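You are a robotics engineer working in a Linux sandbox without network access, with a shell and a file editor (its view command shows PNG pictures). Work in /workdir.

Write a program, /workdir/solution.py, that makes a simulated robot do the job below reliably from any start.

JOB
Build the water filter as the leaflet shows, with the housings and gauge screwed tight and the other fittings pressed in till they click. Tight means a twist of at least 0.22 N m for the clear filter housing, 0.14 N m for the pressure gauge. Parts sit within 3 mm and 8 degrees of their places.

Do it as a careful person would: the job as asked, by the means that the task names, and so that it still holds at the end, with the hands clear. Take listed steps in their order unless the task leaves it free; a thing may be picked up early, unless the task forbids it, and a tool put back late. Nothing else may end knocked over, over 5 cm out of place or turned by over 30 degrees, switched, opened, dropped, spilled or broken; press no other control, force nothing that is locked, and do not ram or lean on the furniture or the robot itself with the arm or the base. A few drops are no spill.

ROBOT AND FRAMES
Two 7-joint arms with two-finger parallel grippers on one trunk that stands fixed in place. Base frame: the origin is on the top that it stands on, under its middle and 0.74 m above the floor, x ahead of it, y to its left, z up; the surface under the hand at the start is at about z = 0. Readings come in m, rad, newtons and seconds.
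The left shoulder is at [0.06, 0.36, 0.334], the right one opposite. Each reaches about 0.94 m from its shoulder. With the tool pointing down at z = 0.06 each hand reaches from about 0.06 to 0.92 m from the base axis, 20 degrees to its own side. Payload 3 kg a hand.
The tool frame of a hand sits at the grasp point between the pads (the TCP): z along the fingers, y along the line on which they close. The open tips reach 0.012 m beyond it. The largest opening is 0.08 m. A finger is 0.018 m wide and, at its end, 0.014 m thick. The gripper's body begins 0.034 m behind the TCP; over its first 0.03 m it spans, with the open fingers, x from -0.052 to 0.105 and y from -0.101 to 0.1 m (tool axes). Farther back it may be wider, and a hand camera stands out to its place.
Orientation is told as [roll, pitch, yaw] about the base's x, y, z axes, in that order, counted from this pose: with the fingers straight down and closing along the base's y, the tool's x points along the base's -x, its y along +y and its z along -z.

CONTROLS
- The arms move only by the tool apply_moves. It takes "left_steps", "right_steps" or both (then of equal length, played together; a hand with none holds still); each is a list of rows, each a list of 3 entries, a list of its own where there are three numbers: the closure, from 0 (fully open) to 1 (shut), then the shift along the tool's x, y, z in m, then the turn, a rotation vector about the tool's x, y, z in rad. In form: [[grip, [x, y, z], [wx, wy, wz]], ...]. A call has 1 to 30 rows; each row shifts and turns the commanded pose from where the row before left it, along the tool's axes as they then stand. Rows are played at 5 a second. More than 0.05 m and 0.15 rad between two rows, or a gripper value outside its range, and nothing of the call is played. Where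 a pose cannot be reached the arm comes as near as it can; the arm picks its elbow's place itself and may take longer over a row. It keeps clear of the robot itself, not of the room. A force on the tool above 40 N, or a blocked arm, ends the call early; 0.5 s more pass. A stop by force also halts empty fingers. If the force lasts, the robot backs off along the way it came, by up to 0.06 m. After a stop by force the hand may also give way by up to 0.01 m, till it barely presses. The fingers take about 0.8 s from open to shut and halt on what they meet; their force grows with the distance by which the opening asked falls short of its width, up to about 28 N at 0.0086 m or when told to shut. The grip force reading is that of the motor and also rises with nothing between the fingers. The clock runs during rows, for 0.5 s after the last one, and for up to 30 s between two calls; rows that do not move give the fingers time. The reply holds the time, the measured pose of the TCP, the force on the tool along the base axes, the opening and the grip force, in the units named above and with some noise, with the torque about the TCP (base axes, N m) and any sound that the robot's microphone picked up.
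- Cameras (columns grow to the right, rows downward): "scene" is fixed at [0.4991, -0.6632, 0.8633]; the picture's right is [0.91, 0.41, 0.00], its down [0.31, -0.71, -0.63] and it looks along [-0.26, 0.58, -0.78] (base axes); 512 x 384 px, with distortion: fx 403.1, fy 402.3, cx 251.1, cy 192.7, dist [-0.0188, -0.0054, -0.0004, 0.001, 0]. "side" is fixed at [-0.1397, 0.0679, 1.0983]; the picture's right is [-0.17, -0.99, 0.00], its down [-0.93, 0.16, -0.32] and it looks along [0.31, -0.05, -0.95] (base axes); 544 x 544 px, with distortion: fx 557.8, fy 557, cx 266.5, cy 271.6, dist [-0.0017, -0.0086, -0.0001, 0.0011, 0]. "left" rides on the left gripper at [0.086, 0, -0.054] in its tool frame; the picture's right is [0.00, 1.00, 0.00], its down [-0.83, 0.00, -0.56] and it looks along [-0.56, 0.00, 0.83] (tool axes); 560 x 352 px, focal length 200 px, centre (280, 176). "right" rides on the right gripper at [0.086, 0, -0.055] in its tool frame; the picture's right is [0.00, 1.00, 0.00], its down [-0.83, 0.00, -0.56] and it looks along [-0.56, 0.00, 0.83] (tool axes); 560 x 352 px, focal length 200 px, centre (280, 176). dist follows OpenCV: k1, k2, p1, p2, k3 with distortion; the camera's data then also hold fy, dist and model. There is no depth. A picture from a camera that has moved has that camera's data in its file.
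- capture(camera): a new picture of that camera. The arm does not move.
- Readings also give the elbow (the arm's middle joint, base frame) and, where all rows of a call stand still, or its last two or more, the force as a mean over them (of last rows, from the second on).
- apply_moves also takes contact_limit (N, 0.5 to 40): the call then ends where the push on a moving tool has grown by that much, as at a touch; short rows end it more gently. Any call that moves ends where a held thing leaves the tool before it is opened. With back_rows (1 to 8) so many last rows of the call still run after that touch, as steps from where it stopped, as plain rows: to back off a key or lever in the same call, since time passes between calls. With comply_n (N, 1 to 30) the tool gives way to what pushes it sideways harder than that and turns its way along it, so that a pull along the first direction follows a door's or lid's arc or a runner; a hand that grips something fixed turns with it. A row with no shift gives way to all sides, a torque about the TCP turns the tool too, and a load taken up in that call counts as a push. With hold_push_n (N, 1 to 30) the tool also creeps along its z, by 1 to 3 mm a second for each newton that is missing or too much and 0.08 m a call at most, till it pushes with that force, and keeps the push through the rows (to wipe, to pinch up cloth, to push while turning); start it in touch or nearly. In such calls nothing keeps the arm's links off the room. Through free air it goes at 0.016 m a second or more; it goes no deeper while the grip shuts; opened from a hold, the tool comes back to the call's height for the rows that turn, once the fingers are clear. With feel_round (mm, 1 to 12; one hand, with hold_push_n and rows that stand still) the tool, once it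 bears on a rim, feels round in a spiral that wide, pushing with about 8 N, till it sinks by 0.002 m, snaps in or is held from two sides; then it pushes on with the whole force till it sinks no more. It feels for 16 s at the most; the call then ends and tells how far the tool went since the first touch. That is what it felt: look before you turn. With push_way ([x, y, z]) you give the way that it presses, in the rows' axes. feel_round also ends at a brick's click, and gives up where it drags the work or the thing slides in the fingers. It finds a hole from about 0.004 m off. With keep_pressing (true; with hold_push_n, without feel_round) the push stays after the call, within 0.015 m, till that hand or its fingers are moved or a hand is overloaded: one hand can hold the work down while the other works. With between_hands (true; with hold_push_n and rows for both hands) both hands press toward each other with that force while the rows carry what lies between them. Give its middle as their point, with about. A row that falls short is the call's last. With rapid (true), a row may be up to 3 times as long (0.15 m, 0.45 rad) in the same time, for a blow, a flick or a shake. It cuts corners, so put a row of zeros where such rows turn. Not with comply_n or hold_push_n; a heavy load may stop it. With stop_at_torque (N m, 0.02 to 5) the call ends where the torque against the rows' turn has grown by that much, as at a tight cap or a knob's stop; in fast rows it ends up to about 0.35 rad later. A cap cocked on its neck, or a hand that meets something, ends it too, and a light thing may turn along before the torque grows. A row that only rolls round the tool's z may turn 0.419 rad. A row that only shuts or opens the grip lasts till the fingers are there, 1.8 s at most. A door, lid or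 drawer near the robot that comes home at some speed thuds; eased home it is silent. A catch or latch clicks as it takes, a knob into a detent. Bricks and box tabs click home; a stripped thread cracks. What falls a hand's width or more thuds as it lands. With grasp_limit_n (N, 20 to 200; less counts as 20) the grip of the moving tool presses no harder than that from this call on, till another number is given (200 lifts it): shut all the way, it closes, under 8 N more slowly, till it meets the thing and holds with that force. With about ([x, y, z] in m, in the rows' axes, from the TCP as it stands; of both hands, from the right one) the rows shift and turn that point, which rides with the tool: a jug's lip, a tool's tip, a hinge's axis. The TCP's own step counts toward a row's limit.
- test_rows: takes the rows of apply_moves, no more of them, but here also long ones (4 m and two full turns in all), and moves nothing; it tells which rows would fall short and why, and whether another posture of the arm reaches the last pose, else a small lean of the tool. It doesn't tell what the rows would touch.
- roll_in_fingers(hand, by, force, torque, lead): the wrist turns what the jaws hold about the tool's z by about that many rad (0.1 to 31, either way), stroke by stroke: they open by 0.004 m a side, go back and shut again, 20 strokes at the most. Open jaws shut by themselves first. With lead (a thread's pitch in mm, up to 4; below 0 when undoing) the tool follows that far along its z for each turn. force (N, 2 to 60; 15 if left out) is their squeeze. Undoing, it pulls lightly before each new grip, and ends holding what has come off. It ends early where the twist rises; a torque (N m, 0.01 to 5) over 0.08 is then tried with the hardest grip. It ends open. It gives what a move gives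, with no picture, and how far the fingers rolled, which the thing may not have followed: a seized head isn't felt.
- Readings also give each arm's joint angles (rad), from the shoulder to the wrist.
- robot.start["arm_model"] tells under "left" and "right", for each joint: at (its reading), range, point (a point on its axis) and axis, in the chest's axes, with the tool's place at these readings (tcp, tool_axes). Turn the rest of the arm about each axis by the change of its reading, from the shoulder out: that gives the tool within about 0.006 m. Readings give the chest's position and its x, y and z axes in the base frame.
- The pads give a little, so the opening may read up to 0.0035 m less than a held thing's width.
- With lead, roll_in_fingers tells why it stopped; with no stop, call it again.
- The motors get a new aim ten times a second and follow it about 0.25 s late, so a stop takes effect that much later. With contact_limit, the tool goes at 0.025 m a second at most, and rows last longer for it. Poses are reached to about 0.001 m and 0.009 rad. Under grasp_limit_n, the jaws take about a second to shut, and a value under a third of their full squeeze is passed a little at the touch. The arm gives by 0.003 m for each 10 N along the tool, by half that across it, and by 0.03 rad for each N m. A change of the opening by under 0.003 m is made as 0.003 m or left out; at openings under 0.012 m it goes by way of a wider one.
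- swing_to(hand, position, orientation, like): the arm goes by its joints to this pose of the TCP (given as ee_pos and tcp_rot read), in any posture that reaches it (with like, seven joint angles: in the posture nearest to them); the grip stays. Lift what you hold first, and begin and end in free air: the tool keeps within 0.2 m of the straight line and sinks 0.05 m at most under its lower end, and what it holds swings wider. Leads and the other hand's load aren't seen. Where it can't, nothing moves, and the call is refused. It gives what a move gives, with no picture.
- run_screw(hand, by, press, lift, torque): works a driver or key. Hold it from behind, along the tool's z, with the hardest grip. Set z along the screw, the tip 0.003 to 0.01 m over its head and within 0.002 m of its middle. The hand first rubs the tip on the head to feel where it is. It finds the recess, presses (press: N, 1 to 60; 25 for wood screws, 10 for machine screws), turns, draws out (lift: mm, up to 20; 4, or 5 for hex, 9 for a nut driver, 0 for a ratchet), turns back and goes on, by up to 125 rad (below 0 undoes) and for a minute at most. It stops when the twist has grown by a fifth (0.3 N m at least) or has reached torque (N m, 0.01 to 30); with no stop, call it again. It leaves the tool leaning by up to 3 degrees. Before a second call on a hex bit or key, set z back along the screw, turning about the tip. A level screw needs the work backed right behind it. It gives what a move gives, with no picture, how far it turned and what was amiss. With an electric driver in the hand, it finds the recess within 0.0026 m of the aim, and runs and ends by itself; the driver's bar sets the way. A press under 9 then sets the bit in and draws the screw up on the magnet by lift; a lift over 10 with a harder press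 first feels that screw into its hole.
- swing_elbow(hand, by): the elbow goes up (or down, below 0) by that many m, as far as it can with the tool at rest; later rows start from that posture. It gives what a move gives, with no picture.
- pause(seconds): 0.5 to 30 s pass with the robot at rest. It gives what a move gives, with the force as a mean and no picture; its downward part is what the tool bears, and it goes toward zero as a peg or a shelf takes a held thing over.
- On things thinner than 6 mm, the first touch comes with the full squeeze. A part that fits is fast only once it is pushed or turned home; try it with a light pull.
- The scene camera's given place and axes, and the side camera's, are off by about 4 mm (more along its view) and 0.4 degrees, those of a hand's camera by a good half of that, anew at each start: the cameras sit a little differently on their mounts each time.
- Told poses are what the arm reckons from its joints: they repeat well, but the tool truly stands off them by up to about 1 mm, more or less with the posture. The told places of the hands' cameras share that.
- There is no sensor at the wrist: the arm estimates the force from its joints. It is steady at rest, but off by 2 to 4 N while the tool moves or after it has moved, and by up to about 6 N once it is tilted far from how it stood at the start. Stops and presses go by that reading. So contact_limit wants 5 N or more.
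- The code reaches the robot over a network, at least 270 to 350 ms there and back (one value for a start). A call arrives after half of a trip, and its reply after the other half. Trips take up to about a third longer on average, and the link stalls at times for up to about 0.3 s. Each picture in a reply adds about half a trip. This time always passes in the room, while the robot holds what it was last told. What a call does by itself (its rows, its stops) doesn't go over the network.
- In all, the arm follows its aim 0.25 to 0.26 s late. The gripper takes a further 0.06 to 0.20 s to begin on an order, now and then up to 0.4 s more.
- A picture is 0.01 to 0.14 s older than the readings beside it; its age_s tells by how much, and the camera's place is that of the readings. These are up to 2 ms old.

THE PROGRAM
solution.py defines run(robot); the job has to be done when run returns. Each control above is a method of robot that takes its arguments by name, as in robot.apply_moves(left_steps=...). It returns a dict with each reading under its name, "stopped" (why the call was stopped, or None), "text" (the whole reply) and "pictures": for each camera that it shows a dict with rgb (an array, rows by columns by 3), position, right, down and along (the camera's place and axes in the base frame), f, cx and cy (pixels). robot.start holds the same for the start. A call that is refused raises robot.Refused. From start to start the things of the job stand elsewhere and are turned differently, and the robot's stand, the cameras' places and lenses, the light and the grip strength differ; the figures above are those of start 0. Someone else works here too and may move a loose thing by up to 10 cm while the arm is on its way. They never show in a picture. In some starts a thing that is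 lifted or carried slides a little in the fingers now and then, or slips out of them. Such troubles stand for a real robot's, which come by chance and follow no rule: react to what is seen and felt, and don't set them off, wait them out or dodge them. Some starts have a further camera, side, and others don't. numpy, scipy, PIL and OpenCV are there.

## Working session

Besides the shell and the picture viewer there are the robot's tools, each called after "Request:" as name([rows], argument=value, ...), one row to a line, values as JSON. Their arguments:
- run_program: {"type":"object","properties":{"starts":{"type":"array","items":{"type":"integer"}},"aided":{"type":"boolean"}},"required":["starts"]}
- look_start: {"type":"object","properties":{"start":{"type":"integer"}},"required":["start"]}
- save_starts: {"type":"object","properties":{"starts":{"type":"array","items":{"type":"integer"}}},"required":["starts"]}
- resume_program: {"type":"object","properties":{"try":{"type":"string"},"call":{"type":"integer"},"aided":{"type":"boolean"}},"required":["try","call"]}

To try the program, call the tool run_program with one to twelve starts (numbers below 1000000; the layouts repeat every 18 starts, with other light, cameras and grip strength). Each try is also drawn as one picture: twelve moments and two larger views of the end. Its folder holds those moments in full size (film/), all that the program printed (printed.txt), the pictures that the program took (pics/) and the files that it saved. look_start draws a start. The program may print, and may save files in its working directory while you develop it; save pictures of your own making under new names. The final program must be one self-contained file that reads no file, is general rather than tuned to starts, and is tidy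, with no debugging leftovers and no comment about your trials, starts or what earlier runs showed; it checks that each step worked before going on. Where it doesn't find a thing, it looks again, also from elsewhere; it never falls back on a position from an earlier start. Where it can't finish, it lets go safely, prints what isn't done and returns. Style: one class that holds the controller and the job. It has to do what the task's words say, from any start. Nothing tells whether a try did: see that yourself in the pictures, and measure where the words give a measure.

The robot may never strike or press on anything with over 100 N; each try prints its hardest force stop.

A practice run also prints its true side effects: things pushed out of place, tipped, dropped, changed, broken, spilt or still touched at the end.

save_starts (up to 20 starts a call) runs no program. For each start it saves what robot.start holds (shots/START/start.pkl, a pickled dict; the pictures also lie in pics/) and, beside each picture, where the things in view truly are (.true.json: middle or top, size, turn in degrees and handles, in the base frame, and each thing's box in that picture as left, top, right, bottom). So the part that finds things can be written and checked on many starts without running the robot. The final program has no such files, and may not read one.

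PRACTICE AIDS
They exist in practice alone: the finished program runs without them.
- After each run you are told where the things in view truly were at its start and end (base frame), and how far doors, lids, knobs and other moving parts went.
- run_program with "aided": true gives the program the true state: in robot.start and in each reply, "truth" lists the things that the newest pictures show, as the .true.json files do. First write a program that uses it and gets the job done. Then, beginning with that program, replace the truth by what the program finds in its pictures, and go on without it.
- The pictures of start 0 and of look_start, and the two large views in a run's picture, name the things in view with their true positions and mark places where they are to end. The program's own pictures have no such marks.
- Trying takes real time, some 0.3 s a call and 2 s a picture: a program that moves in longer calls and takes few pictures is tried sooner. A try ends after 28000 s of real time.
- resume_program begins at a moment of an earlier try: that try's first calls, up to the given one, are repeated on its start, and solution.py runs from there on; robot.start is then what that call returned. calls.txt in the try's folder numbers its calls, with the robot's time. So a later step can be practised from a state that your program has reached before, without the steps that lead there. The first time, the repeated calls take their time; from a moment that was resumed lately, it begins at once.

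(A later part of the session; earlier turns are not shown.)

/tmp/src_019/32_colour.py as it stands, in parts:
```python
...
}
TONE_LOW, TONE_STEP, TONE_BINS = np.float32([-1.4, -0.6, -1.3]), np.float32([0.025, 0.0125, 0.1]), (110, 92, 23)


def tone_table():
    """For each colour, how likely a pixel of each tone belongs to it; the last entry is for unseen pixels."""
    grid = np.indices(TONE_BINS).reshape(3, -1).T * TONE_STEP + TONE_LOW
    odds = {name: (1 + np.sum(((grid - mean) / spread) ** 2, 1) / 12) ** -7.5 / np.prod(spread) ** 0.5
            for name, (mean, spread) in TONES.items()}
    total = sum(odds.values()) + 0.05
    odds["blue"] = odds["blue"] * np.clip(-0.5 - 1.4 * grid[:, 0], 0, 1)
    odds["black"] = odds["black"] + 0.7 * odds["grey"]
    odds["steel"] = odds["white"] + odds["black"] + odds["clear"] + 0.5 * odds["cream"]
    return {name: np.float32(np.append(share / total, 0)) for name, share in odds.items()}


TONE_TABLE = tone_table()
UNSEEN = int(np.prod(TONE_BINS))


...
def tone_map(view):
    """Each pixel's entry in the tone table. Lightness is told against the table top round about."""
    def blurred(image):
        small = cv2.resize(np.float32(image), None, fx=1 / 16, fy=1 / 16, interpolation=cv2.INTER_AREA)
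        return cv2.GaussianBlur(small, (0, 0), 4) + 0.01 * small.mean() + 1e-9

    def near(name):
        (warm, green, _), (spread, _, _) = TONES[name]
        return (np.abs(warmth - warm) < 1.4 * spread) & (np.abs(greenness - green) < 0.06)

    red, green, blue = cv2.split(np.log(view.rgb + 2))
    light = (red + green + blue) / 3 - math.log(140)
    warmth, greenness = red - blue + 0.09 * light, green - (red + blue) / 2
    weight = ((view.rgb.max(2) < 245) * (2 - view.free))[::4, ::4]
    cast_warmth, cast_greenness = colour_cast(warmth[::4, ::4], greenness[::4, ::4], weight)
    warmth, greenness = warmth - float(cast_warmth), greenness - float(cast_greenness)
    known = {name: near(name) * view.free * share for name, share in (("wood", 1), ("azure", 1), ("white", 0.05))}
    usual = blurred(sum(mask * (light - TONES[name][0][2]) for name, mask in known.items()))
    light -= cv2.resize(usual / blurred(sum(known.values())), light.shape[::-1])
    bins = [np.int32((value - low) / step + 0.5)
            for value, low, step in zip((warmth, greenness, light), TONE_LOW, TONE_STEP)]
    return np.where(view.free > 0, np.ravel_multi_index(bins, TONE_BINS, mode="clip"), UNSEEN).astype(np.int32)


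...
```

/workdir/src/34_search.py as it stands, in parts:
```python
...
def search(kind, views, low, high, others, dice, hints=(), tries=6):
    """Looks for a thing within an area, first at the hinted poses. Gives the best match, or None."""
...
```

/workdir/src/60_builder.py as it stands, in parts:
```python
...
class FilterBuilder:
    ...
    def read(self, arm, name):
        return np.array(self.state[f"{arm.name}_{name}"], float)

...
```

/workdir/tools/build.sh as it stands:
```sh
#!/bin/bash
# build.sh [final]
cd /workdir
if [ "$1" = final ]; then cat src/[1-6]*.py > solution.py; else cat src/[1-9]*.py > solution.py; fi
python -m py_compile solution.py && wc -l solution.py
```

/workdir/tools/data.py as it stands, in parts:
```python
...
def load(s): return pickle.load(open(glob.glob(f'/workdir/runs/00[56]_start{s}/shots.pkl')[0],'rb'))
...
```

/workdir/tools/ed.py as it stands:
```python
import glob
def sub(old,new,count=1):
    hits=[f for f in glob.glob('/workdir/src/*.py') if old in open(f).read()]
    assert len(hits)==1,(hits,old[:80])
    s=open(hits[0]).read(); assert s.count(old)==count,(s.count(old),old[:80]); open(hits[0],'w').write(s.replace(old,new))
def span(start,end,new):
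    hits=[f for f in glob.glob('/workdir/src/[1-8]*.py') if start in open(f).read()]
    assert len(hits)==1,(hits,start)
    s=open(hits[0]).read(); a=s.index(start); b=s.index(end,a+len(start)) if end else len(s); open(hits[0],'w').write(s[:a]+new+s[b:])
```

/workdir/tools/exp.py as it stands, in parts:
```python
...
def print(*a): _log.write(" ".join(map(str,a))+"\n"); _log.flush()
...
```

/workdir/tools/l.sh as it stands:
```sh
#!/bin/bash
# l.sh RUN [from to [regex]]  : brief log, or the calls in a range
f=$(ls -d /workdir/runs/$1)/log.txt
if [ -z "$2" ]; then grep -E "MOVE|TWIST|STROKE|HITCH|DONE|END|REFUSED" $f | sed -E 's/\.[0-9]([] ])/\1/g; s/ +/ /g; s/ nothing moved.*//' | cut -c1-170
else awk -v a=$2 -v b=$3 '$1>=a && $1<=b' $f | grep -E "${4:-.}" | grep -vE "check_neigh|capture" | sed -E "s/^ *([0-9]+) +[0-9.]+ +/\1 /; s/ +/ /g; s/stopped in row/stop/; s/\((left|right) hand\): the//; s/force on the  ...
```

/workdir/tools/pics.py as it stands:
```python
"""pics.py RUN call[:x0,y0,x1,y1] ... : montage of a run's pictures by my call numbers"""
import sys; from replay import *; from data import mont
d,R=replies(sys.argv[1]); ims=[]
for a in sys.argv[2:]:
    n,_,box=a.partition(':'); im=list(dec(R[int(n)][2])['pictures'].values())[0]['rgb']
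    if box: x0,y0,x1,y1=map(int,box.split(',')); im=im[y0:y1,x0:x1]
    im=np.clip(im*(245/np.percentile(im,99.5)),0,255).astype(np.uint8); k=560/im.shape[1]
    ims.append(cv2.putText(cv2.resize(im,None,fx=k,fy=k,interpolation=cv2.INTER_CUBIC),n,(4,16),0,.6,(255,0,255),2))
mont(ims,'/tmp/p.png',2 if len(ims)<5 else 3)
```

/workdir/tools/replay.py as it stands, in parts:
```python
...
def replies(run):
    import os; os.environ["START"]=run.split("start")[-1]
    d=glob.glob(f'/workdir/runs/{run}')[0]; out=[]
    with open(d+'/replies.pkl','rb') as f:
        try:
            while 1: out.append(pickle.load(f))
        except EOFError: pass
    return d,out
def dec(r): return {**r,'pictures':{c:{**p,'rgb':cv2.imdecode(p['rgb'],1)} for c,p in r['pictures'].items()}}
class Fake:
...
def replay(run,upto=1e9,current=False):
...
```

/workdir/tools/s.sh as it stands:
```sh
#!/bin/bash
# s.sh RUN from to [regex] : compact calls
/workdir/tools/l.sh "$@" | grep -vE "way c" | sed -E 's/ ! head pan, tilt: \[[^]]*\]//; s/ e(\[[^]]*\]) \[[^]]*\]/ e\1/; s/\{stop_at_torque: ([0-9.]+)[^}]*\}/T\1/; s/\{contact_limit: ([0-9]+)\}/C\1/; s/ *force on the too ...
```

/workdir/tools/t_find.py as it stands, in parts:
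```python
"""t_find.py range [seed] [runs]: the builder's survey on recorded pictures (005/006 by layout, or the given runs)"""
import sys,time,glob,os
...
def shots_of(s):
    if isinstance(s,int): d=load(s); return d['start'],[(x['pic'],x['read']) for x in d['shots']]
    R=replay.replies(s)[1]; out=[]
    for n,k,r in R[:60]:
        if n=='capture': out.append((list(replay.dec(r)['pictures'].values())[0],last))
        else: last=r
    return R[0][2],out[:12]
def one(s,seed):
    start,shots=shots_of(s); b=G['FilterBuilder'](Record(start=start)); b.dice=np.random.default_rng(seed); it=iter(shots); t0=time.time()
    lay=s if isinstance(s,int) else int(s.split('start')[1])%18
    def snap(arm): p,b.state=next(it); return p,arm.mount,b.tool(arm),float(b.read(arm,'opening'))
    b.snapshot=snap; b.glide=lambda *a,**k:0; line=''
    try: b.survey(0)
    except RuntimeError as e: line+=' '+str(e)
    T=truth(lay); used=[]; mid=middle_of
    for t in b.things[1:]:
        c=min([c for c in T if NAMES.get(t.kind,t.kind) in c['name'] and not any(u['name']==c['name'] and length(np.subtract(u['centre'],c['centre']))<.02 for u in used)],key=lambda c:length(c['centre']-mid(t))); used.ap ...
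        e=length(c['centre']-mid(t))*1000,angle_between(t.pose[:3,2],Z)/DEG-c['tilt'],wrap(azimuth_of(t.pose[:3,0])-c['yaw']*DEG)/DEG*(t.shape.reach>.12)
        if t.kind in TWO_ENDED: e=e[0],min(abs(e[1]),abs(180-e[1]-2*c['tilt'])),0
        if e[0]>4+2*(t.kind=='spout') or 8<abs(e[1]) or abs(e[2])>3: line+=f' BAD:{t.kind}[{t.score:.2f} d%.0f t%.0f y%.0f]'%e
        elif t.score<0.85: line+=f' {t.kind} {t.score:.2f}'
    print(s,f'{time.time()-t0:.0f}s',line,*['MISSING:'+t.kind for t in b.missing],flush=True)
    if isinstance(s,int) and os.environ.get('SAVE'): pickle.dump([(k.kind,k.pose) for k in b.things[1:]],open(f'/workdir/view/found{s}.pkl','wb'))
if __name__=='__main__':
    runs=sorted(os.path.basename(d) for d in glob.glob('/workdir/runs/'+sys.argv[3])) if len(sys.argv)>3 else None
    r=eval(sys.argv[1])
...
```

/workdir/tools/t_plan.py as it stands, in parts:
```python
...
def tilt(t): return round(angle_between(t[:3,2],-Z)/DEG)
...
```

```bash
cd /workdir/tools; export OMP_NUM_THREADS=1; cat > /tmp/a.py <<'E'
from replay import *; from data import mont
np.set_printoptions(linewidth=220)
d,R=replies('023_start133')
for n,pts in ((24,[(150,133),(185,142),(20,20),(40,100),(60,200),(100,150),(240,110)]),(26,[(272,28),(272,60),(272,75),(110,10),(120,150),(150,100)]),(31,[(70,205),(110,200),(375,222),(400,240),(530,190),(200,150)])):
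    im=cv2.blur(list(dec(R[n][2])['pictures'].values())[0]['rgb'],(3,3)); print(n,cv2.blur(im,(3,3)).max((0,1)),[(p,im[p[1],p[0]].tolist()) for p in pts])
E
python < /tmp/a.py; grep -n "UNSEEN\|TONE_TABLE" ../src/[3-6]*.py | grep -v "^../src/3[24]"; cat par.sh; cat ../src/36_track.py
```

```text
24 [221 222 222] [((150, 133), [217, 220, 221]), ((185, 142), [72, 67, 55]), ((20, 20), [219, 196, 151]), ((40, 100), [219, 207, 166]), ((60, 200), [217, 218, 190]), ((100, 150), [217, 209, 169]), ((240, 110), [155, 153, 154])]
26 [222 225 225] [((272, 28), [217, 221, 221]), ((272, 60), [215, 220, 220]), ((272, 75), [217, 221, 216]), ((110, 10), [219, 207, 162]), ((120, 150), [220, 197, 146]), ((150, 100), [218, 192, 142])]
31 [221 224 224] [((70, 205), [217, 221, 221]), ((110, 200), [217, 221, 222]), ((375, 222), [210, 209, 196]), ((400, 240), [212, 212, 197]), ((530, 190), [214, 216, 217]), ((200, 150), [209, 177, 136])]
../src/36_track.py:84:    orange = (TONE_TABLE["orange"] + TONE_TABLE["red"])[np.concatenate(list(map(tones_at, views, zones)))]
#!/bin/bash
cd /workdir/tools; export OMP_NUM_THREADS=1; f=$1; shift
(python $f "range(0,9)" "$@" > /tmp/o1 2>&1 &  python $f "range(9,18)" "$@" > /tmp/o2 2>&1; wait); cat /tmp/o1 /tmp/o2


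WIDE_SPREADS = (5, 4, 3, 2, 1.5, 1, 1)
RESTING_PLAY = leeway((0.003, 0.003, 0.0003), 0.03)


def refit(kind, pose, views, play, screens=(), spreads=(3, 2.5, 2, 1.5, 1, 1)):
    """The thing as the views show it near a known pose, with a `score` of about 1 if it is there."""
    thing = make_thing(kind, pose, play, screens)
    refine([(view, thing) for view in views], spreads)
    thing.score = (rate_poses(kind, thing.pose[None], views)[0] + thing.fit) / CLEAR_SCORE.get(kind, 1.75)
    return thing


def refit_near(kind, pose, views, play, screens, spreads=(3, 2.5, 2, 1.5, 1, 1)):
    """As refit, but the thing may also have slid along by a centimetre or so."""
    seen = refit(kind, pose, views, play, screens, spreads)
    if seen.score > 0.9:
        return seen
    slides = np.array([shifted(pose, (x * MM, y * MM, 0)) for x, y in itertools.product(range(-12, 13), repeat=2)])
    slid = refit(kind, slides[rate_poses(kind, slides, views).argmax()], views, play, screens)
    return slid if slid.score > max(seen.score + 0.15, 0.7) else seen


def refit_held(kind, grip, view, dice):
    """A held part as its hand's camera shows it. It may have turned between the pads or, more likely, slid.

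    It slides the way that was down at some time since it was taken.
    """
    def oddity(poses):
        moves = ((poses @ np.append(local(pose, pivot), 1))[:, :3] - pivot) @ axes
        turns = Rotation.from_matrix(poses[:, :3, :3] @ pose[:3, :3].T).as_rotvec() @ axes * (1, 1, kind not in ROUND)
        aside = moves[:, None] - (moves @ downs[:30].T).clip(0)[..., None] * downs[:30]
        still, slid, spun = (np.log1p(sizes ** 2).sum(-1) for sizes in
                             (moves / spreads[:3], aside / spreads[:3], turns / spreads[3:]))
        return 0.03 * (np.minimum(still, 2.3 + slid.min(1)) + spun)

    def fitted(guess):
        play = leeway(1.6 * spreads[:3], spreads[3:], axes)
        play[:3, 3:] = np.cross(play[3:, 3:].T, carry(guess, SHAPES[kind].middle) - pivot).T
        return refit(kind, guess, [view], play, (), (4, 3, 2.5, 2, 1.5, 1))

    pose, across, pivot = view.tool @ inverse(grip.first), view.tool[:3, 1], view.tool[:3, 3]
    ahead = unit(np.cross(across, Z))
    axes = np.column_stack([ahead, across, np.cross(ahead, across)])
    spreads = np.array([0.0015, 0.0007, 0.0015, min(grip.wobble, 0.015), grip.wobble, 0.03])
    x, _, z = view.tool[:3, :3] @ grip.down @ axes
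    angles = math.atan2(x, -z) * dice.uniform(-1, 2, 400).clip(0, 1)
    downs = np.column_stack([np.sin(angles), 0 * angles, -np.cos(angles)])
    part, fingers = (points @ axes @ downs.T for points in
                     (carry(pose, probes(kind).hull), carry(view.tool, FINGER_POINTS)))
    steps = dice.standard_t(2, (900, 6)) * spreads * (1, 0, 1, 0, 1, kind not in ROUND) * (dice.random((900, 6)) < 0.7)
    steps[:, 2] = steps[:, 2].clip(None, 0.008)
    steps[500:, :3] += downs * dice.uniform(0.004, np.clip(fingers.max(0) - part.min(0), 0.005, 0.035))[:, None]
    guesses = np.array([shifted(turned(pose, turn(axes @ step[3:]), pivot), axes @ step[:3]) for step in steps])
    merits = rate_poses(kind, guesses, [view]) - oddity(guesses)
    picks = [*np.argsort(-merits[:500])[[0, 3, 10]], *500 + np.argsort(-merits[500:])[[0, 5]]]
    return max(map(fitted, [pose, view.tool @ inverse(grip.pose), *guesses[picks]]),
               key=lambda thing: thing.score - oddity(thing.pose[None])[0])


def circle(radius, height, count):
    return np.array([radius * spin[:, 0] + height * Z for spin in spins(count)]) * MM


def refit_ring(seat, views, screens):
    """A ring round its collar as the views show it, once as down on its seat and once as hung up on one side.

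    Its `match` tells how well it accounts for all the orange round the collar.
    """
    def fitted(pose, play):
        ring, expected = refit("ring", pose, views, play, screens), []
        line = carry(ring.pose, circle(26.8, 2, 120))
        for view, points in zip(views, zones):
            gaps = project(view, points)[:, None] - project(view, line[in_sight(view, line, screens)])
            gaps *= local(camera_pose(view), pose[:3, 3])[2] / view.focal / 0.002
            expected += list(np.exp(-np.sum(gaps ** 2, 2)).max(1, initial=0))
        ring.match = orange @ expected / math.sqrt((np.dot(expected, expected) + 1) * (orange @ orange + 5))
        ring.score = ring.match + ring.fit
        return ring

    zone = carry(seat, np.vstack([circle(r, z, 60) for r in range(23, 32, 2) for z in range(1, 22, 4)]))
    zones, middle = [zone[in_sight(view, zone)] for view in views], carry(seat, SHAPES["ring"].middle)
    orange = (TONE_TABLE["orange"] + TONE_TABLE["red"])[np.concatenate(list(map(tones_at, views, zones)))]
    askew = [shifted(turned(seat, turn(0.28 * spin[:, 0]), middle), 0.0085 * Z) for spin in spins(12)]
    return (fitted(seat, leeway((0.001, 0.001, 0.0004), 0.01)),
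            max((fitted(pose, leeway(0.001, 0.05)) for pose in askew), key=lambda ring: ring.score))
```

```bash
cd /workdir/tools; export OMP_NUM_THREADS=1; cat > /tmp/a.py <<'E'
from ed import *
sub('''belongs to it; the last entry is for unseen pixels."""''','''belongs to it; the last entries are UNSEEN and GLARE."""''')
sub('''    return {name: np.float32(np.append(share / total, 0)) for name, share in odds.items()}''',
'''    return {name: np.float32([*share / total, 0, 0.85 * (name in PALE)]) for name, share in odds.items()}''')
sub('''TONE_LOW, TONE_STEP''','''PALE = ("white", "cream", "clear", "steel")
TONE_LOW, TONE_STEP''') if 0 else None
s=open('/workdir/src/32_colour.py').read()
s=s.replace('}\nTONE_LOW,','}\nPALE = ("white", "cream", "clear", "steel")\nTONE_LOW,')
s=s.replace('UNSEEN = int(np.prod(TONE_BINS))','UNSEEN = int(np.prod(TONE_BINS))\nGLARE = UNSEEN + 1')
s=s.replace('''    weight = ((view.rgb.max(2) < 245) * (2 - view.free))[::4, ::4]
''','''    clipped = view.rgb > 0.95 * cv2.blur(view.rgb, (5, 5)).max((0, 1)).clip(210)
    weight = (~clipped.any(2) * (2 - view.free))[::4, ::4]
''')
s=s.replace('''    warmth, greenness = warmth - float(cast_warmth), greenness - float(cast_greenness)
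''','''    lost_red = clipped[..., 0] * 2 * np.maximum(greenness - float(cast_greenness) - 0.06, 0)
    warmth, greenness = warmth - float(cast_warmth) + lost_red, greenness - float(cast_greenness) - lost_red / 2
''')
s=s.replace('''    return np.where(view.free > 0, np.ravel_multi_index(bins, TONE_BINS, mode="clip"), UNSEEN).astype(np.int32)''',
'''    tones = np.where(clipped[..., 1] & (np.abs(warmth) < 0.2), GLARE, np.ravel_multi_index(bins, TONE_BINS, mode="clip"))
    return np.where(view.free > 0, tones, UNSEEN).astype(np.int32)''')
open('/workdir/src/32_colour.py','w').write(s)
s=open('t_find.py').read()
s=s.replace('''def snap(arm): p,b.state=next(it); return''','''def snap(arm): p,b.state=next(it); p=gained(p); return''')
s=s.replace('''def one(s,seed):''','''def gained(p):
    g=float(os.environ.get('GAIN',1)); im=p['rgb']*g
    if g<1: im=im+np.random.default_rng(0).normal(0,1.5,im.shape)
    return {**p,'rgb':np.uint8(im.clip(0,255)+.5*(g<1))}
def one(s,seed):''')
s=s.replace("R=replay.replies(s)[1]; out=[]","f=open(f'/workdir/runs/{s}/replies.pkl','rb'); R=[pickle.load(f) for _ in range(29)]; out=[]")
s=s.replace("    print(s,f'{time.time()-t0:.0f}s',line,","    if line or b.missing: print(s,f'{time.time()-t0:.0f}s',line,")
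open('t_find.py','w').write(s)
E
python < /tmp/a.py; ./build.sh; time ./par.sh t_find.py 0 "023*"
```

```text
2356 solution.py
023_start108 14s  housing 0.84
023_start138 18s  stopper 0.80
real	1m10.163s
user	2m8.926s
sys	0m0.583s
```

```bash
cd /workdir; rm -rf runs/022_*; cd tools; export OMP_NUM_THREADS=1; (GAIN=1.3 ./par.sh t_find.py 0 "0[12][89013]_*/replies.pkl" > /dev/null 2>&1 &) ; sleep 1; pkill -f t_find.py; sed -i "s#runs=sorted(os.path.basename(d) for d in glob.glob('/workdir/runs/'+sys.argv\[3\]))#runs=sorted(os.path.basename(d) for d in glob.glob('/workdir/runs/'+sys.argv[3]) if os.path.basename(d)>'018')#" t_find.py; time GAIN=1.3 ./par.sh t_find.py 0 "0*"
```

```text
020_start102 11s  BAD:stopper[0.90 d6 t-90 y0]
021_start108 11s  housing 0.83
021_start113 11s  housing 0.83
023_start108 12s  housing 0.81
023_start126 14s  cream 0.78
023_start138 12s  BAD:stopper[0.81 d0 t-13 y-0]
023_start140 14s  knob 0.82 MISSING:cream
018_start12 14s  BAD:green[0.99 d4 t0 y0] stopper 0.81
018_start8 15s  housing 0.85
019_start5 14s  housing 0.76
023_start139 11s  BAD:housing[0.92 d4 t0 y-0]
real	4m42.703s
user	9m16.082s
sys	0m1.139s
```

```bash
cd /workdir/tools; ./s.sh 023_start126 86 124 | cut -c1-210
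```

```text
86 . l 1 [226.7 10.3 120.9] op 12.0 
87 . l 1 [226.4 10.5 151.1] op 12.0 
88 . l 1 [226.4 10.4 150.9] op 0.0 
89 . l swing [445.8 459.0 462.2] op 0.0 dq0.01
90 . r 1 [446.7 -458.5 461.6] op 13.3 
91 . r swing [192.0 382.4 181.0] op 13.3 dq0.06
92 approach ring s1.31 f0.91 d[-0.7 1.1 0.0] [176.4 361.5 17.0] err[-1.6 -0.5 0.0] tilt 0.0/0
93 . r 3 [191.8 383.6 45.6] op 13.3 
94 approach ring s1.19 f0.75 d[-0.2 0.2 0.0] [176.2 361.7 17.0] err[-1.8 -0.3 0.0] tilt 0.2/0
95 . r 7 C8 [191.6 383.8 30.2] op 13.3 
96 . r 1 [191.3 383.9 30.3] op 2.2 
97 . r 3 [190.9 383.5 53.1] e[-0.4 -0.1 -1.4] op 2.1 
98 . r 3 [191.5 383.5 174.8] e[0.4 -0.0 1.0] op 1.6 
99 . r swing [441.7 98.1 264.8] op 1.6 dq0.03
100 . r swing [277.6 -3.9 160.3] op 1.6 dq0.00
101 prior ring [299.6 -18.8 147.0] err[0.6 -3.8 14.0] tilt 0.0/37
101 held ring s0.57 f0.41 [301.1 -16.3 108.7] err[2.1 -1.3 -24.3] tilt 1.5/37
101 track base s1.13 f0.74 d[0.2 1.3 0.1] [212.4 -33.9 28.1] err[0.4 0.1 -0.9] tilt 0.0/0 yaw -5.3/-5.0
101 HITCH ring needs another stance 
101 MOVE ring held -> right [277.4 -4.4 108.7] tilt46 op14 c1.1 final w4 z54 gc4.5 cpu32 real314
102 . r 1 [277.9 -3.9 190.2] op 1.6 
103 . r 1 [278.1 -4.3 199.0] op 1.6 
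104 prior ring [299.9 -19.6 185.8] err[0.9 -3.6 13.8] tilt 1.4/37
104 held ring s0.48 f0.33 [300.9 -17.9 147.3] err[1.9 -1.9 -24.7] tilt 0.1/37
104 track base s1.10 f0.73 d[-0.5 -0.1 0.2] [211.8 -34.0 28.2] err[-0.2 -0.0 -0.8] tilt 0.0/0 yaw -5.3/-5.0
105 . r 2 [276.8 -4.8 122.9] op 1.5 
106 prior ring [298.6 -20.0 109.7] err[0.6 -4.0 13.7] tilt 1.3/37
106 held ring s0.52 f0.40 [299.5 -18.4 71.3] err[1.5 -2.4 -24.7] tilt 0.2/37
106 track base s1.12 f0.77 d[0.3 0.2 0.1] [212.2 -33.8 28.1] err[0.2 0.2 -0.9] tilt 0.0/0 yaw -5.3/-5.0
107 . r 5 C8 [277.6 -4.3 108.9] op 1.5 
108 . r 5 [278.1 -3.9 149.0] op 13.5 
109 . r 1 [278.1 -3.9 148.9] op 0.0 
110 track base s1.08 f0.73 d[-0.2 -0.1 0.2] [211.9 -33.9 28.2] err[-0.1 0.1 -0.8] tilt 0.0/0 yaw -5.3/-5.0
110 ringfit down 0.51 hung 0.67 m0.25 [299.8 -18.0 36.2] err[2.8 -11.0 -11.8] tilt 0.0/26
111 . r 1 [278.1 -3.9 148.8] op 12.0 
112 . r 1 [278.1 -3.9 148.8] op 0.0 
113 . r swing [446.2 -458.9 462.4] op 0.0 dq0.01
114 . l 1 [446.2 458.6 461.9] op 12.0 
115 . l 1 [446.2 458.5 461.8] op 80.0 
116 . l swing [399.6 70.2 199.5] op 80.0 dq0.06
117 ringfit down 0.43 hung 0.70 m0.30 [299.8 -18.0 36.1] err[2.8 -11.0 -11.9] tilt 0.0/26
117 HITCH ring is not where it was 
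118 . l swing [400.0 52.6 207.6] op 80.0 dq0.12
120 . l swing [298.5 -118.5 221.7] op 80.0 dq0.09
122 . l swing [177.6 -6.8 208.2] op 80.0 dq0.05
123 search ring s1.06 f0.70 [297.1 -7.8 47.5] err[0.1 -0.8 -0.5] tilt 155.8/26
123 HITCH LookupError there is no way to get the ring to its place 
124 . l swing [446.1 459.2 462.3] op 80.0 dq0.01
124 END 2 cpu37 real373
```

```bash
cd /workdir; cat src/42_plan.py
```

```text
# ------------------------------------------------------ room for the hand

CELL, MAP_LOW, MAP_SIZE = 1.5 * MM, np.array([-0.15, -0.85]), np.array([720, 1160])
# Margins of the fingers and of the hand's body, in cells, and what it costs to have less.
MARGINS = (((1, np.inf), (2, 1.5), (4, 0.5)), ((2, np.inf), (4, 4.0), (7, 2.0), (10, 0.8)))


def shell(rods, blocks, step, count):
    shape = make_shape(rods, blocks, step)
    return np.float32(np.vstack([shape.points[clearance(shape, shape.points) > -MM], skin(shape, count).points]))


HAND_POINTS = shell([rod(-110, -94, 32), rod(-175, -110, 44), rod((0, 0, -125), (-62, -62, -125), 16),
                     rod((30, 0, -96), (85, 0, -75), 9)],
                    [block((-20, -102, -105), (20, 102, -34)), block((-52, -16, -80), (-20, 16, -43)),
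                     block((-14, -15, -28), (14, 15, 0), within=frame(CAMERA_PLACE, turn(-34 * DEG * Y)))], 8 * MM, 330)
FINGER_POINTS = shell([], finger_blocks(0.002), 4 * MM, 120)
FINGER_SIDES = np.float32(np.sign(FINGER_POINTS) * Y)


def cells_of(points):
    return np.int32((points[..., :2] - np.float32(MAP_LOW)) / np.float32(CELL) + 0.5).clip(0, MAP_SIZE - 1)


@functools.lru_cache(120)
def top_view(kind, pose_bytes):
    """The window of the map that a thing covers, and the heights of its top there."""
    shape, pose = SHAPES[kind], np.frombuffer(pose_bytes).reshape(4, 4)
    corners = cells_of(carry(pose, shape.middle + CORNERS * shape.half))
    window = tuple(slice(low, high + 1) for low, high in zip(corners.min(0), corners.max(0)))
    spots = np.moveaxis(np.mgrid[window], 0, -1) * CELL + MAP_LOW
    eye = np.append(spots.mean((0, 1)) + 0.1, 1000)
    rays = np.pad(spots.reshape(-1, 2), ((0, 0), (0, 1))) - eye
    depth = cast(shape, local(pose, eye), rays @ pose[:3, :3]).min(1).reshape(spots.shape[:2])
    return window, np.float32(eye[2] * (1 - np.minimum(depth, 1)))


def relief(things, widest=10):
    """Height maps of the things, widened by 0, 1, 2 ... cells."""
    maps = [np.zeros(MAP_SIZE, np.float32)]
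    for thing in things:
        window, heights = top_view(thing.kind, thing.pose.tobytes())
        maps[0][window] = np.maximum(maps[0][window], heights)
    for k in range(widest):
        maps.append(cv2.dilate(maps[-1], cv2.getStructuringElement((cv2.MORPH_CROSS, cv2.MORPH_RECT)[k % 2], (3, 3))))
    return maps


def headroom(maps, poses, points):
    """For each height map and pose, how far the lowest of the points stays above the map."""
    room = np.empty((len(maps), len(poses)))
    for first in range(0, len(poses), 200):
        some = np.float32(poses[first:first + 200])
        x, y, z = (some[:, :3, :3] @ np.float32(points.T) + some[:, :3, 3:]).transpose(1, 0, 2)
        row, column = (np.int32((value - float(low)) / CELL + 0.5).clip(0, size - 1)
                       for value, low, size in zip((x, y), MAP_LOW, MAP_SIZE))
        index = row * MAP_SIZE[1] + column
        room[:, first:first + 200] = [(z - heights.take(index)).min(1) for heights in maps]
    return room


def finger_points(opening):
    return FINGER_POINTS + FINGER_SIDES * (opening / 2 - MM)


def crowding(maps, tools, points, margins, above):
    """What it costs that the points have little room when the tool comes straight down to each pose."""
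    cells, prices = np.transpose(margins)
    room = headroom([maps[int(k)] for k in cells], tools, points)
    return np.where(room < np.reshape(above(cells), (-1, 1)), prices[:, None], 0).sum(0)


def hand_costs(maps, own, tools, grip):
    """For each tool pose at a part, what the hand's place costs and how wide the fingers may open there."""
    costs = (np.arccos(np.clip(-tools[:, 2, 2], -1, 1)) / (45 * DEG)) ** 2 + 15 * tools[:, 2, 1] ** 2
    costs += np.clip(2.2 - 5 * tools[:, 2, :3] @ unit(CAMERA_PLACE), 0, 2.5)
    costs[(tools[:, 2, 2] > 0.1) | (np.abs(tools[:, 2, 1]) > 0.6)] = np.inf
    openings, live = np.zeros(len(tools)), np.isfinite(costs)
    costs[live] += crowding(maps, tools[live], HAND_POINTS, MARGINS[1], lambda cells: 0.7 * CELL * cells)
    live = np.isfinite(costs)
    costs[live] += crowding(own, tools[live], HAND_POINTS, [(2, np.inf)], lambda cells: 0.003)
    costs[live] += crowding(maps, tools[live], finger_points(grip.width), MARGINS[0][:1], lambda cells: 0.0004)
    live = np.isfinite(costs)
    widths, tries = grip.width + 2 * MM * np.array(grip.gaps), []
    for rank, points in enumerate(map(finger_points, widths)):
        tries.append(0.6 * rank + crowding(maps, tools[live], points, MARGINS[0], lambda cells: 0.0004)
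                     + crowding(own, tools[live], points, MARGINS[0][:1], lambda cells: 0.0004))
    costs[live] += np.min(tries, 0)
    openings[live] = widths[np.argmin(tries, 0)]
    return costs, openings


def arm_room(chain, postures, things, idle):
    """How far the arm stays from the things, arm and hand from the idle arm, and the wrist from the shoulder."""
    frames = joint_frames(chain, postures)
    balls = arm_balls(frames)
    room = room_round(things + [idle], balls.reshape(-1, 3), 0.13).reshape(balls.shape[:2])
    room = np.minimum(room, balls[..., 2]) - ARM_RADII
    hand = frames[:, 7, :3] @ np.array([(0, -0.09, -0.07, 1), (0, 0.09, -0.07, 1), (0.1, 0, -0.07, 1)]).T
    hand_room = room_round([idle], hand.transpose(0, 2, 1).reshape(-1, 3), 0.06).reshape(-1, 3) - 0.01
    wrist, axle = balls[:, -1] - chain.shoulder, frames[:, 1, :3, 2]
    wrist_room = np.linalg.norm(wrist - axle * np.sum(wrist * axle, 1, keepdims=True).clip(-0.08, 0.08), axis=1) - 0.14
    return np.min([room.min(1), hand_room.min(1), 4 * wrist_room], 0)


def arm_costs(chain, postures, things, idle):
    costs = posture_costs(chain, postures)
    live = np.isfinite(costs)
    room = arm_room(chain, postures[live], things, idle)
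    costs[live] += np.where(room > 0, 1.5 * np.exp(-np.abs(room) / 0.015), np.inf)
    return costs


def reach_costs(chain, tools, rise, things, idle, thorough=False):
    """What it costs the arm to come down by `rise` to each tool pose, and its posture there."""
    tries = []
    for style in POSTURE_STYLES if thorough else POSTURE_STYLES[:2]:
        postures = rung = postures_for(chain, tools, *style)
        costs = arm_costs(chain, postures, things, idle)
        for height in (rise / 2, rise):
            rung = follow(chain, rung, frame(height * Z) @ tools)
            costs = np.maximum(costs, arm_costs(chain, rung, things, idle))
        tries.append((costs, postures))
    costs, postures = map(np.array, zip(*tries))
    best = costs.argmin(0), np.arange(len(tools))
    return costs[best], postures[best]


# ------------------------------------------------------------------ grips

def hold(width, tips, cost=0.0, beyond=None, aside=0, spins=(0,), leans=(0, 90), gaps=(9, 4), back=0):
    """A way to hold a part, in mm and degrees: the fingertips come down to the height `tips` of the upright
    part and pass its axis by at most `beyond`. The hand leans about the line of closing, either way, and
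    draws `back` from the part before it rises."""
    leans = {side * lean for lean in range(leans[0], leans[1] + 1, (*leans, 15)[2]) for side in (-1, 1)}
    return Record(width=width, tips=tips, cost=cost, beyond=beyond, aside=aside, spins=spins, leans=leans, gaps=gaps,
                  back=back)


def barrel_holds(width, *heights):
    return ([hold(width, tips, 0.3 + 0.1 * rank ** 2, gaps=(12, 5)) for rank, tips in enumerate(heights)]
            + [hold(width, tips, 1.5, 4, leans=(45, 135), gaps=(12, 8, 5)) for tips in (5, 38, 70)])


HOLDS = {
    "ring": [hold(3.6, tips, cost, aside=side * 26.5, leans=leans, gaps=(5, 3.2)) for side in (-1, 1)
             for tips, cost, leans in ((-2.5, 0, (0, 45)), (0.6, 4.5, (0, 45)), (0.6, 5, (50, 55, 5)))],
    **{colour: barrel_holds(40.2, 55, 45, 66, 76) for colour in COLLARS},
    "housing": [hold(30.8, 98), hold(30.8, 98, 1.5, 3, leans=(60, 90), gaps=(10, 7, 4))] + barrel_holds(54.6, 73, 50),
    "elbow": [hold(37.1, tips, cost, beyond, side * -9.45, (side * 90,), leans) for side in (-1, 1)
              for tips, cost, beyond, leans in ((18, 0, None, (0, 60)), (26, 1, None, (10, 30, 5)),
                                                (21, 0.3, 7, (36, 90, 6)), (21, 2, 4, (45, 135)))]
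    + [hold(18.2, 18, 0.5, spins=(0, 180), leans=(0, 60))],
    "gauge": [hold(39.5, 16), hold(39.5, 21, 0.5), hold(39.5, 18, 1.5, 5, leans=(45, 180))],
    "stopper": [hold(15.2, 12.5), hold(15.2, 15.5, 1.0), hold(15.2, 12.5, 0.4, 5, leans=(30, 135))],
    "knob": [hold(29, 2.5), hold(29, 8, 0.8), hold(29, 12, 2.0), hold(29, 2.5, 0.8, 8, leans=(30, 180))],
    "spout": [hold(9.3, 100, 0.5, spins=(-40, 40, 140, 220), leans=(30, 60), gaps=(26, 18)),
              hold(9.3, 70, spins=(-30, 0, 30, 150, 180, 210), leans=(45, 90), gaps=(18, 9)),
              hold(9.3, 121, 6, spins=(0, 180), leans=(0, 45)),
              *[hold(9.3, tips, 1.5, spins=(-90, 90), leans=(60, 105), back=28) for tips in (70, 90)]],
}
SHUT = Record(width=0, gaps=(0,))


@functools.lru_cache(None)
def grips_of(kind):
    """All the poses of the tool in a part's frame at which it may be held."""
    grips = []
    for way in HOLDS[kind]:
        for spin, lean in itertools.product(way.spins, np.radians(sorted(way.leans))):
            sine, cosine = abs(math.sin(lean)), math.cos(lean)
            depth, span = 9 * sine + max(12 * cosine, -9 * cosine), 12 * sine + 9 * abs(cosine)
            shy = max(0, span - (way.beyond or span))
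            if kind == "ring" and lean:
                bite = 2.5 - way.tips
                shy = 12 * sine - 9 * cosine + (min(18 * cosine, bite * cosine / sine) - bite * sine / cosine) / 2
            place = np.array([shy * np.sign(lean), way.aside, way.tips + depth]) * MM
            pose = frame(axes=turn(spin * DEG * Z)) @ frame(place, turn(lean * Y) @ DOWN)
            eye = carry(pose, CAMERA_PLACE)
            blind = length(eye[:2]) < 0.045 and kind != "ring" or kind == "spout" and eye[0] > 3 * abs(eye[1])
            grips.append(Record(pose=pose, width=way.width * MM, gaps=way.gaps, back=way.back * MM,
                                cost=way.cost + blind * (8 if kind == "spout" else 0.8)))
    return grips


def rough_grips(part):
    """Grips right across a small part that does not stand, where it is narrow and two of its sides face each other."""
    grips, points = [], carry(part.pose, np.vstack([part.shape.points, probes(part.kind).hull]))
    for spin in spins(36) if part.shape.reach < 0.04 and part.pose[2, 2] < 0.9 and part.kind != "ring" else ():
        along = points @ spin[:, 1]
        ends = np.array([points[np.abs(along - end) < MM].mean(0) for end in (along.min(), along.max())])
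        narrowest = min(np.ptp(points @ spin @ level(angle * DEG)) for angle in range(60, 121, 5))
        if np.ptp(along) < 1.06 * narrowest and angle_between(ends[1] - ends[0], spin[:, 1]) < 20 * DEG:
            tips = max(points[:, 2].min() + 0.0025, ends[:, 2].min() - 0.008)
            for lean in np.radians(range(-45, 46, 15)):
                place = np.append(ends.mean(0)[:2], tips + 0.009 * abs(math.sin(lean)) + 0.012 * math.cos(lean))
                grips.append(Record(pose=inverse(part.pose) @ frame(place, spin @ turn(lean * Y) @ DOWN),
                                    width=np.ptp(along), gaps=(8, 4), back=0.0, cost=2.5))
    return grips[:7] if part.kind in ROUND and part.pose[2, 2] < -0.98 else grips


def alike_poses(kind, pose, flips=True):
    """The poses at which a part is much the same to the fingers, among them those that let them close level."""
    if kind not in ROUND:
        droop = np.clip(-pose[2, 0] * pose[2, 1], -0.2, 0.2)
        return np.array([pose @ frame(axes=turn(droop * Z))] + [pose] * bool(abs(droop) > 0.03))
    slope = pose[2, :2] if length(pose[2, :2]) > 0.1 else pose[0, :2]
    poses = [pose @ frame(axes=turn((azimuth_of(slope) + k * 15 * DEG) * Z)) for k in range(24)]
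    if flips and kind in TWO_ENDED:
        poses += [pose @ turned(np.eye(4), turn(math.pi * Y), SHAPES[kind].middle) for pose in poses]
    return np.array(poses)


# ------------------------------------------------------------------ plans

# The number of the grip by which a part is held now.
HELD = -1
SKEWS = np.array([(0, 0, 0), (0, 0, 7.5)])
# What it is taken to cost to get a part from a socket to its goal where one move does not do.
FURTHER_REGRIPS = 30


def failure_costs(arm, tools):
    """What it costs that poses are like those at which the arm has failed."""
    costs = np.zeros(len(tools))
    for tool in arm.failures:
        near = np.linalg.norm(tools[:, :3, 3] - tool[:3, 3], axis=1) < 0.02
        costs += near * 12 * np.exp(-np.sum((tools - tool)[:, :3, :3] ** 2, (1, 2)) / 0.3)
    return costs


def best_stances(scene, kind, pose, grips, rise, taking=False):
    """For each arm and each of the numbered grips, the easiest stance at a part with the given pose.

    The scene holds the arms that may be used, the other things with their maps, and stances that have failed.
    """
    own, poses, stances = relief([make_thing(kind, pose)], 2), alike_poses(kind, pose, taking), []
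    if taking and scene.thorough:
        poses = np.concatenate([poses @ turned(np.eye(4), turn(skew * DEG), SHAPES[kind].middle) for skew in SKEWS])
    for number, grip in grips.items():
        tools = poses @ grip.pose
        drawn_back = tools @ frame(-grip.back * (not taking) * Z)
        costs, openings = hand_costs(scene.maps, scene.maps if number == HELD else own, drawn_back, grip)
        if grip.back:
            costs = np.maximum(costs, hand_costs(scene.maps, scene.maps, tools, grip)[0])
        stances += [Record(grip=grip, number=number, part=poses[k], tool=tools[k], opening=openings[k], cost=costs[k])
                    for k in np.flatnonzero(np.isfinite(costs))]
    best = {}
    for arm in scene.arms * bool(stances):
        tools = np.array([stance.tool for stance in stances])
        costs, postures = reach_costs(arm.chain, tools, rise, scene.things, arm.idle_twin, scene.thorough)
        for stance, cost, posture in zip(stances, costs + failure_costs(arm, tools), postures):
            key = arm.name, stance.number
            if stance.cost + cost < (best[key].cost if key in best else np.inf):
                best[key] = Record(**{**vars(stance), "cost": stance.cost + cost}, arm=arm, posture=posture, rise=rise)
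    return best


def hardship(scene, part):
    """What it costs at least to have a hand at a part."""
    grips = dict(enumerate(grips_of(part.kind) + rough_grips(part)))
    stances = best_stances(scene, part.kind, part.pose, grips, 0.05).values()
    return min([30] + [stance.cost + stance.grip.cost for stance in stances])


def best_move(takes, puts):
    """The easiest pair of stances that share an arm and a grip; its cost is infinite if there is none."""
    moves = [Record(take=takes[key], put=put, cost=takes[key].cost + put.cost + put.grip.cost)
             for key, put in puts.items() if key in takes]
    return min(moves, key=lambda move: move.cost, default=Record(cost=np.inf))


def at_rest(kind, pose, things):
    """A seen pose, set upright or level, and down on what bears it, where it nearly is so."""
    axis, levels = pose[:3, 2], (0, 8, 15, DECK) if kind == "ring" else (0, 8, DECK)
    way = Z * np.sign(axis[2]) if abs(axis[2]) > 0.7 or kind in ("stopper", "gauge") else unit(axis * (1, 1, 0))
    if kind != "spout" and angle_between(axis, way) < (9 if SHAPES[kind].reach < 0.04 else 3 + 3 * abs(way[2])) * DEG:
        pose = turned(pose, turn_onto(axis, way), carry(pose, SHAPES[kind].middle))
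    levels = [foot[2] / MM for foot in socket_feet(kind, things) if length(foot - pose[:3, 3]) < 0.012] or levels
    drop = min((foot_of(kind, pose) - height * MM for height in levels), key=abs)
    return shifted(pose, -drop * Z * (-0.004 < drop < (0.004 if kind == "ring" else 0.0025)))


def open_spots(maps, kind, old_place, count=4):
    """Flat places with room round them, within easy reach, where a part may be set down."""
    heights, reach = maps[0][::4, ::4], SHAPES[kind].reach
    spots = np.moveaxis(np.indices(heights.shape), 0, -1) * 4 * CELL + MAP_LOW
    flat = cv2.morphologyEx(heights, cv2.MORPH_GRADIENT, np.ones((3, 3))) < 0.001
    to_step, to_thing, to_tall = (4 * CELL * cv2.distanceTransform(np.uint8(mask), cv2.DIST_L2, 5) for mask in
                                  (flat & (heights < 0.01), maps[2][::4, ::4] < 0.02, maps[2][::4, ::4] < 0.06))
    from_arm = np.hypot(spots[..., 0] - 0.06, np.abs(spots[..., 1]) - 0.36)
    merit = to_tall.clip(0, 0.16) + to_thing.clip(0, 0.08) - 2 * (np.abs(from_arm - 0.39) - 0.06).clip(0)
    merit -= (np.abs(spots[..., 1]) - 0.3).clip(0) + (0.1 - np.linalg.norm(spots - old_place[:2], axis=2)).clip(0)
    merit[(to_step < 0.6 * reach + 0.01) | (np.abs(spots[..., 1]) > 0.52) | (spots[..., 0] < 0.2)] = -np.inf
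    for _ in range(count):
        best = np.unravel_index(merit.argmax(), merit.shape)
        if np.isfinite(merit[best]):
            yield np.append(spots[best], heights[best])
        merit[np.linalg.norm(spots - spots[best], axis=2) < 0.12] = -np.inf


def spins(count):
    return [turn(2 * math.pi * k / count * Z) for k in range(count)]


def stations(scene, part, anyhow):
    """Poses at which a part can be left for a new grip, each with the depth by which it sinks in there.

    If it has to be left `anyhow`, there are also poses from which it may fall over.
    """
    kind, axes, count = part.kind, part.pose[:3, :3], 12 if scene.thorough else 6
    loose = [thing for thing in scene.things if thing.kind in HOLDS]
    for foot in socket_feet(kind, scene.things):
        if room_round(loose, foot[None] + 0.015 * Z)[0] > 0.025:
            yield from ((frame(foot, spin), STEMS[kind][0] * MM) for spin in spins(1 if kind in ROUND else count))
    if axes[2, 2] < 0.55 and (axes[2, 2] > -0.55 or kind not in TWO_ENDED):
        axes = turn_onto(axes[:, 2], level(azimuth_of(axes[:, 2]))) @ axes
    standing = [np.eye(3)] * (kind not in STEMS)
    lying = [spin @ axes for spin in spins(4) if abs(axes[2, 2]) < 0.9 or anyhow]
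    spots = list(open_spots(scene.maps, kind, middle_of(part)))
    for axes, spot in [*itertools.product(standing, spots), *itertools.product(lying, spots[:2])]:
        place = (spot - axes @ part.shape.middle) * (1, 1, 0) + (spot[2] - foot_of(kind, frame(axes=axes))) * Z
        yield frame(place, axes), 0.0


def plan_move(scene, part, goal, depth, detour, takes=None):
    """The next move of a part toward its goal: straight there or, where that is easier by `detour`, to a station.

    A part that is not round may also wait loosely in its goal, turned another way. With no goal, it is put aside.
    """
    def stances(pose, sink, keys, final=False):
        found = best_stances(scene, part.kind, pose, {number: grips[number] for _, number in keys}, sink + 0.04)
        for stance in found.values():
            stance.depth, stance.final = sink, final
            stance.cost += 5 * (sink > 0) * (carry(stance.tool, CAMERA_PLACE)[2] < pose[2, 3] + 0.015)
        return found

    def by_way_of(pose, sink, keys, ends, beyond=np.inf):
        found = stances(pose, sink, keys)
        if found and goal is not None:
            numbered = {number: grips[number] for _, number in ends}
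            rest = best_move(best_stances(scene, part.kind, pose, numbered, 0.05, True), ends).cost
            for stance in found.values():
                stance.cost += min(rest, beyond) + detour
        return found

    grips = dict(enumerate(grips_of(part.kind) + rough_grips(part)))
    takes = takes or best_stances(scene, part.kind, part.pose, grips, 0.05, True)
    grips.update({stance.number: stance.grip for stance in takes.values()})
    keys = [(None, number) for number in grips if takes]
    puts = {} if goal is None else stances(goal, depth, keys, True)
    least = sum(min((stance.cost for stance in side.values()), default=0) for side in (takes, puts)) + detour
    if part.kind not in ROUND and puts and best_move(takes, puts).cost > least + 2:
        for found in [by_way_of(goal @ frame(0.002 * Z, spin), depth - 0.002, keys, puts) for spin in spins(8)[1:]]:
            puts.update({key: put for key, put in found.items() if key not in puts or put.cost < puts[key].cost})
    best = best_move(takes, puts)
    for drop, (pose, sink) in itertools.product((0, 0.005, 0.02), stations(scene, part, goal is None)):
        if not takes or best.cost < least + 4 or drop and (best.cost < np.inf or goal is not None or HELD not in grips):
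            break
        found = by_way_of(shifted(pose, drop * Z), sink, takes, puts, FURTHER_REGRIPS if sink and puts else np.inf)
        best = min(best, best_move(takes, found), key=lambda move: move.cost)
    best.part = part
    return best
```

```bash
cd /workdir/tools; export OMP_NUM_THREADS=1; python pics.py 023_start126 94:140,100,420,352 101:140,100,420,352 110:140,100,420,352 117:180,80,380,260 121:180,80,380,260 123:180,80,380,260; grep -n "ring" ../src/20_models.py; grep -h -A6 "MOVE ring" ../runs/02[013]*/log.txt >/dev/null; cat > /tmp/a.py <<'E'
import glob,re
for f in sorted(glob.glob('/workdir/runs/02[013]*/log.txt')):
    L=open(f).read().split('\n'); out=[]
    for i,l in enumerate(L):
        if 'MOVE ring' in l and 'held' not in l:
            t=re.search(r'tilt(\d+)',l).group(1); ops=[]
            for m in L[i+1:i+40]:
                o=re.search(r' op ([\d.]+)',m)
                if o and 0.3<float(o.group(1))<5: ops.append(o.group(1))
                if 'prior ring' in m:
                    out.append(f"t{t}:{ops[0]}>{ops[-1]}/{m.split('/')[-1]}" if ops else '?'); break
                if 'MOVE' in m or 'HITCH' in m: break
    print(f.split('/')[-2][9:],*out,end=' | ')
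E
python < /tmp/a.py
```

```text
33:TWO_ENDED = ("ring", *COLLARS)
88:    "ring": make_shape(pipe([26.8 * level(k * math.pi / 10) + 2 * Z for k in range(21)], 2, "orange"), step=6 * MM),
100 t15:4.1>3.8/10 t30:1.4>1.2/5 t29:2.6>2.6/8 | 101 | 102 t30:2.6>2.6/4 t30:2.6>2.3/5 t45:2.6>2.6/2 | 103 t30:2.4>2.4/1 t45:2.1>2.1/0 t15:2.8>2.8/0 | 104 t30:2.5>2.5/1 t45:2.3>2.3/3 t30:2.1>1.9/1 | 105 t30:2.9>2.9/1 t30:2.9>2.6/2 t30:2.6>2.6/1 | 106 t30:2.9>2.9/4 t30:1.7>1.7/1 t30:1.7>1.7/1 | 90 t45:2.3>2.2/2 t45:2.1>2.0/1 | 91 t30:3.2>3.0/3 t30:3.2>3.2/2 t30:1.7>1.5/1 | 92 t30:2.8>2.8/3 t30:3.6>3.6/19 t30:2.2>2.2/3 | 97 t0:3.8>3.8/0 t30:2.4>2.4/0 t30:3.0>2.7/6 | 98 t30:2.7>2.7/2 t45:2.3>2.3/3 t30:3.2>3.2/2 | 108 t15:3.6>3.6/2 t45:1.8>1.8/2 | 110 t30:2.7>2.7/1 t30:1.9>1.8/2 t30:2.0>2.0/1 | 111 t30:2.5>2.4/1 t30:1.9>1.8/1 t30:2.0>2.0/1 | 112 t30:2.9>2.9/1 t45:2.9>2.9/3 t30:2.1>1.9/1 | 113 t0:3.8>3.8/0 t15:4.0>3.8/7 t30:2.7>2.3/1 | 114 t45:2.7>2.7/5 t45:1.6>1.6/1 t15:1.8>1.6/1 | 117 t30:2.7>2.5/3 t30:2.0>2.0/1 t30:2.2>2.0/3 | 118 t30:2.3>2.3/1 t15:3.8>3.4/0 t45:1.5>1.5/1 | 119 t30:3.0>3.0/1 t30:3.3>3.0/1 t30:2.3>2.3/2 | 125 t30:3.3>3.3/2 t45:2.3>2.3/2 t30:1.7>1.7/1 | 108 t15:3.9>3.6/2 t45:2.3>2.3/3 t45:2.3>2.1/32 t26:2.6>2.6/3 | 114 t45:2.9>2.7/3 t45:1.6>1.6/2 t15:1.8>1.6/3 | 126 t45:2.5>2.5/3 t45:1.9>1.9/2 t45:2.2>1.6/37 | 127 t30:2.9>2.9/3 t30:3.2>3.2/5 t30:1.7>1.7/0 | 133 | 134 t30:2.2>2.2/4 t45:2.8>2.2/9 t30:3.1>3.1/2 | 138 t30:2.8>2.8/1 t30:2.8>2.8/2 t45:2.8>2.8/3 | 139 t30:2.9>2.9/3 t45:2.2>2.2/3 t45:2.7>2.7/2 | 140 | 141 t30:2.5>2.5/1 t30:2.1>1.8/2 t30:2.1>1.8/1 | 
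```

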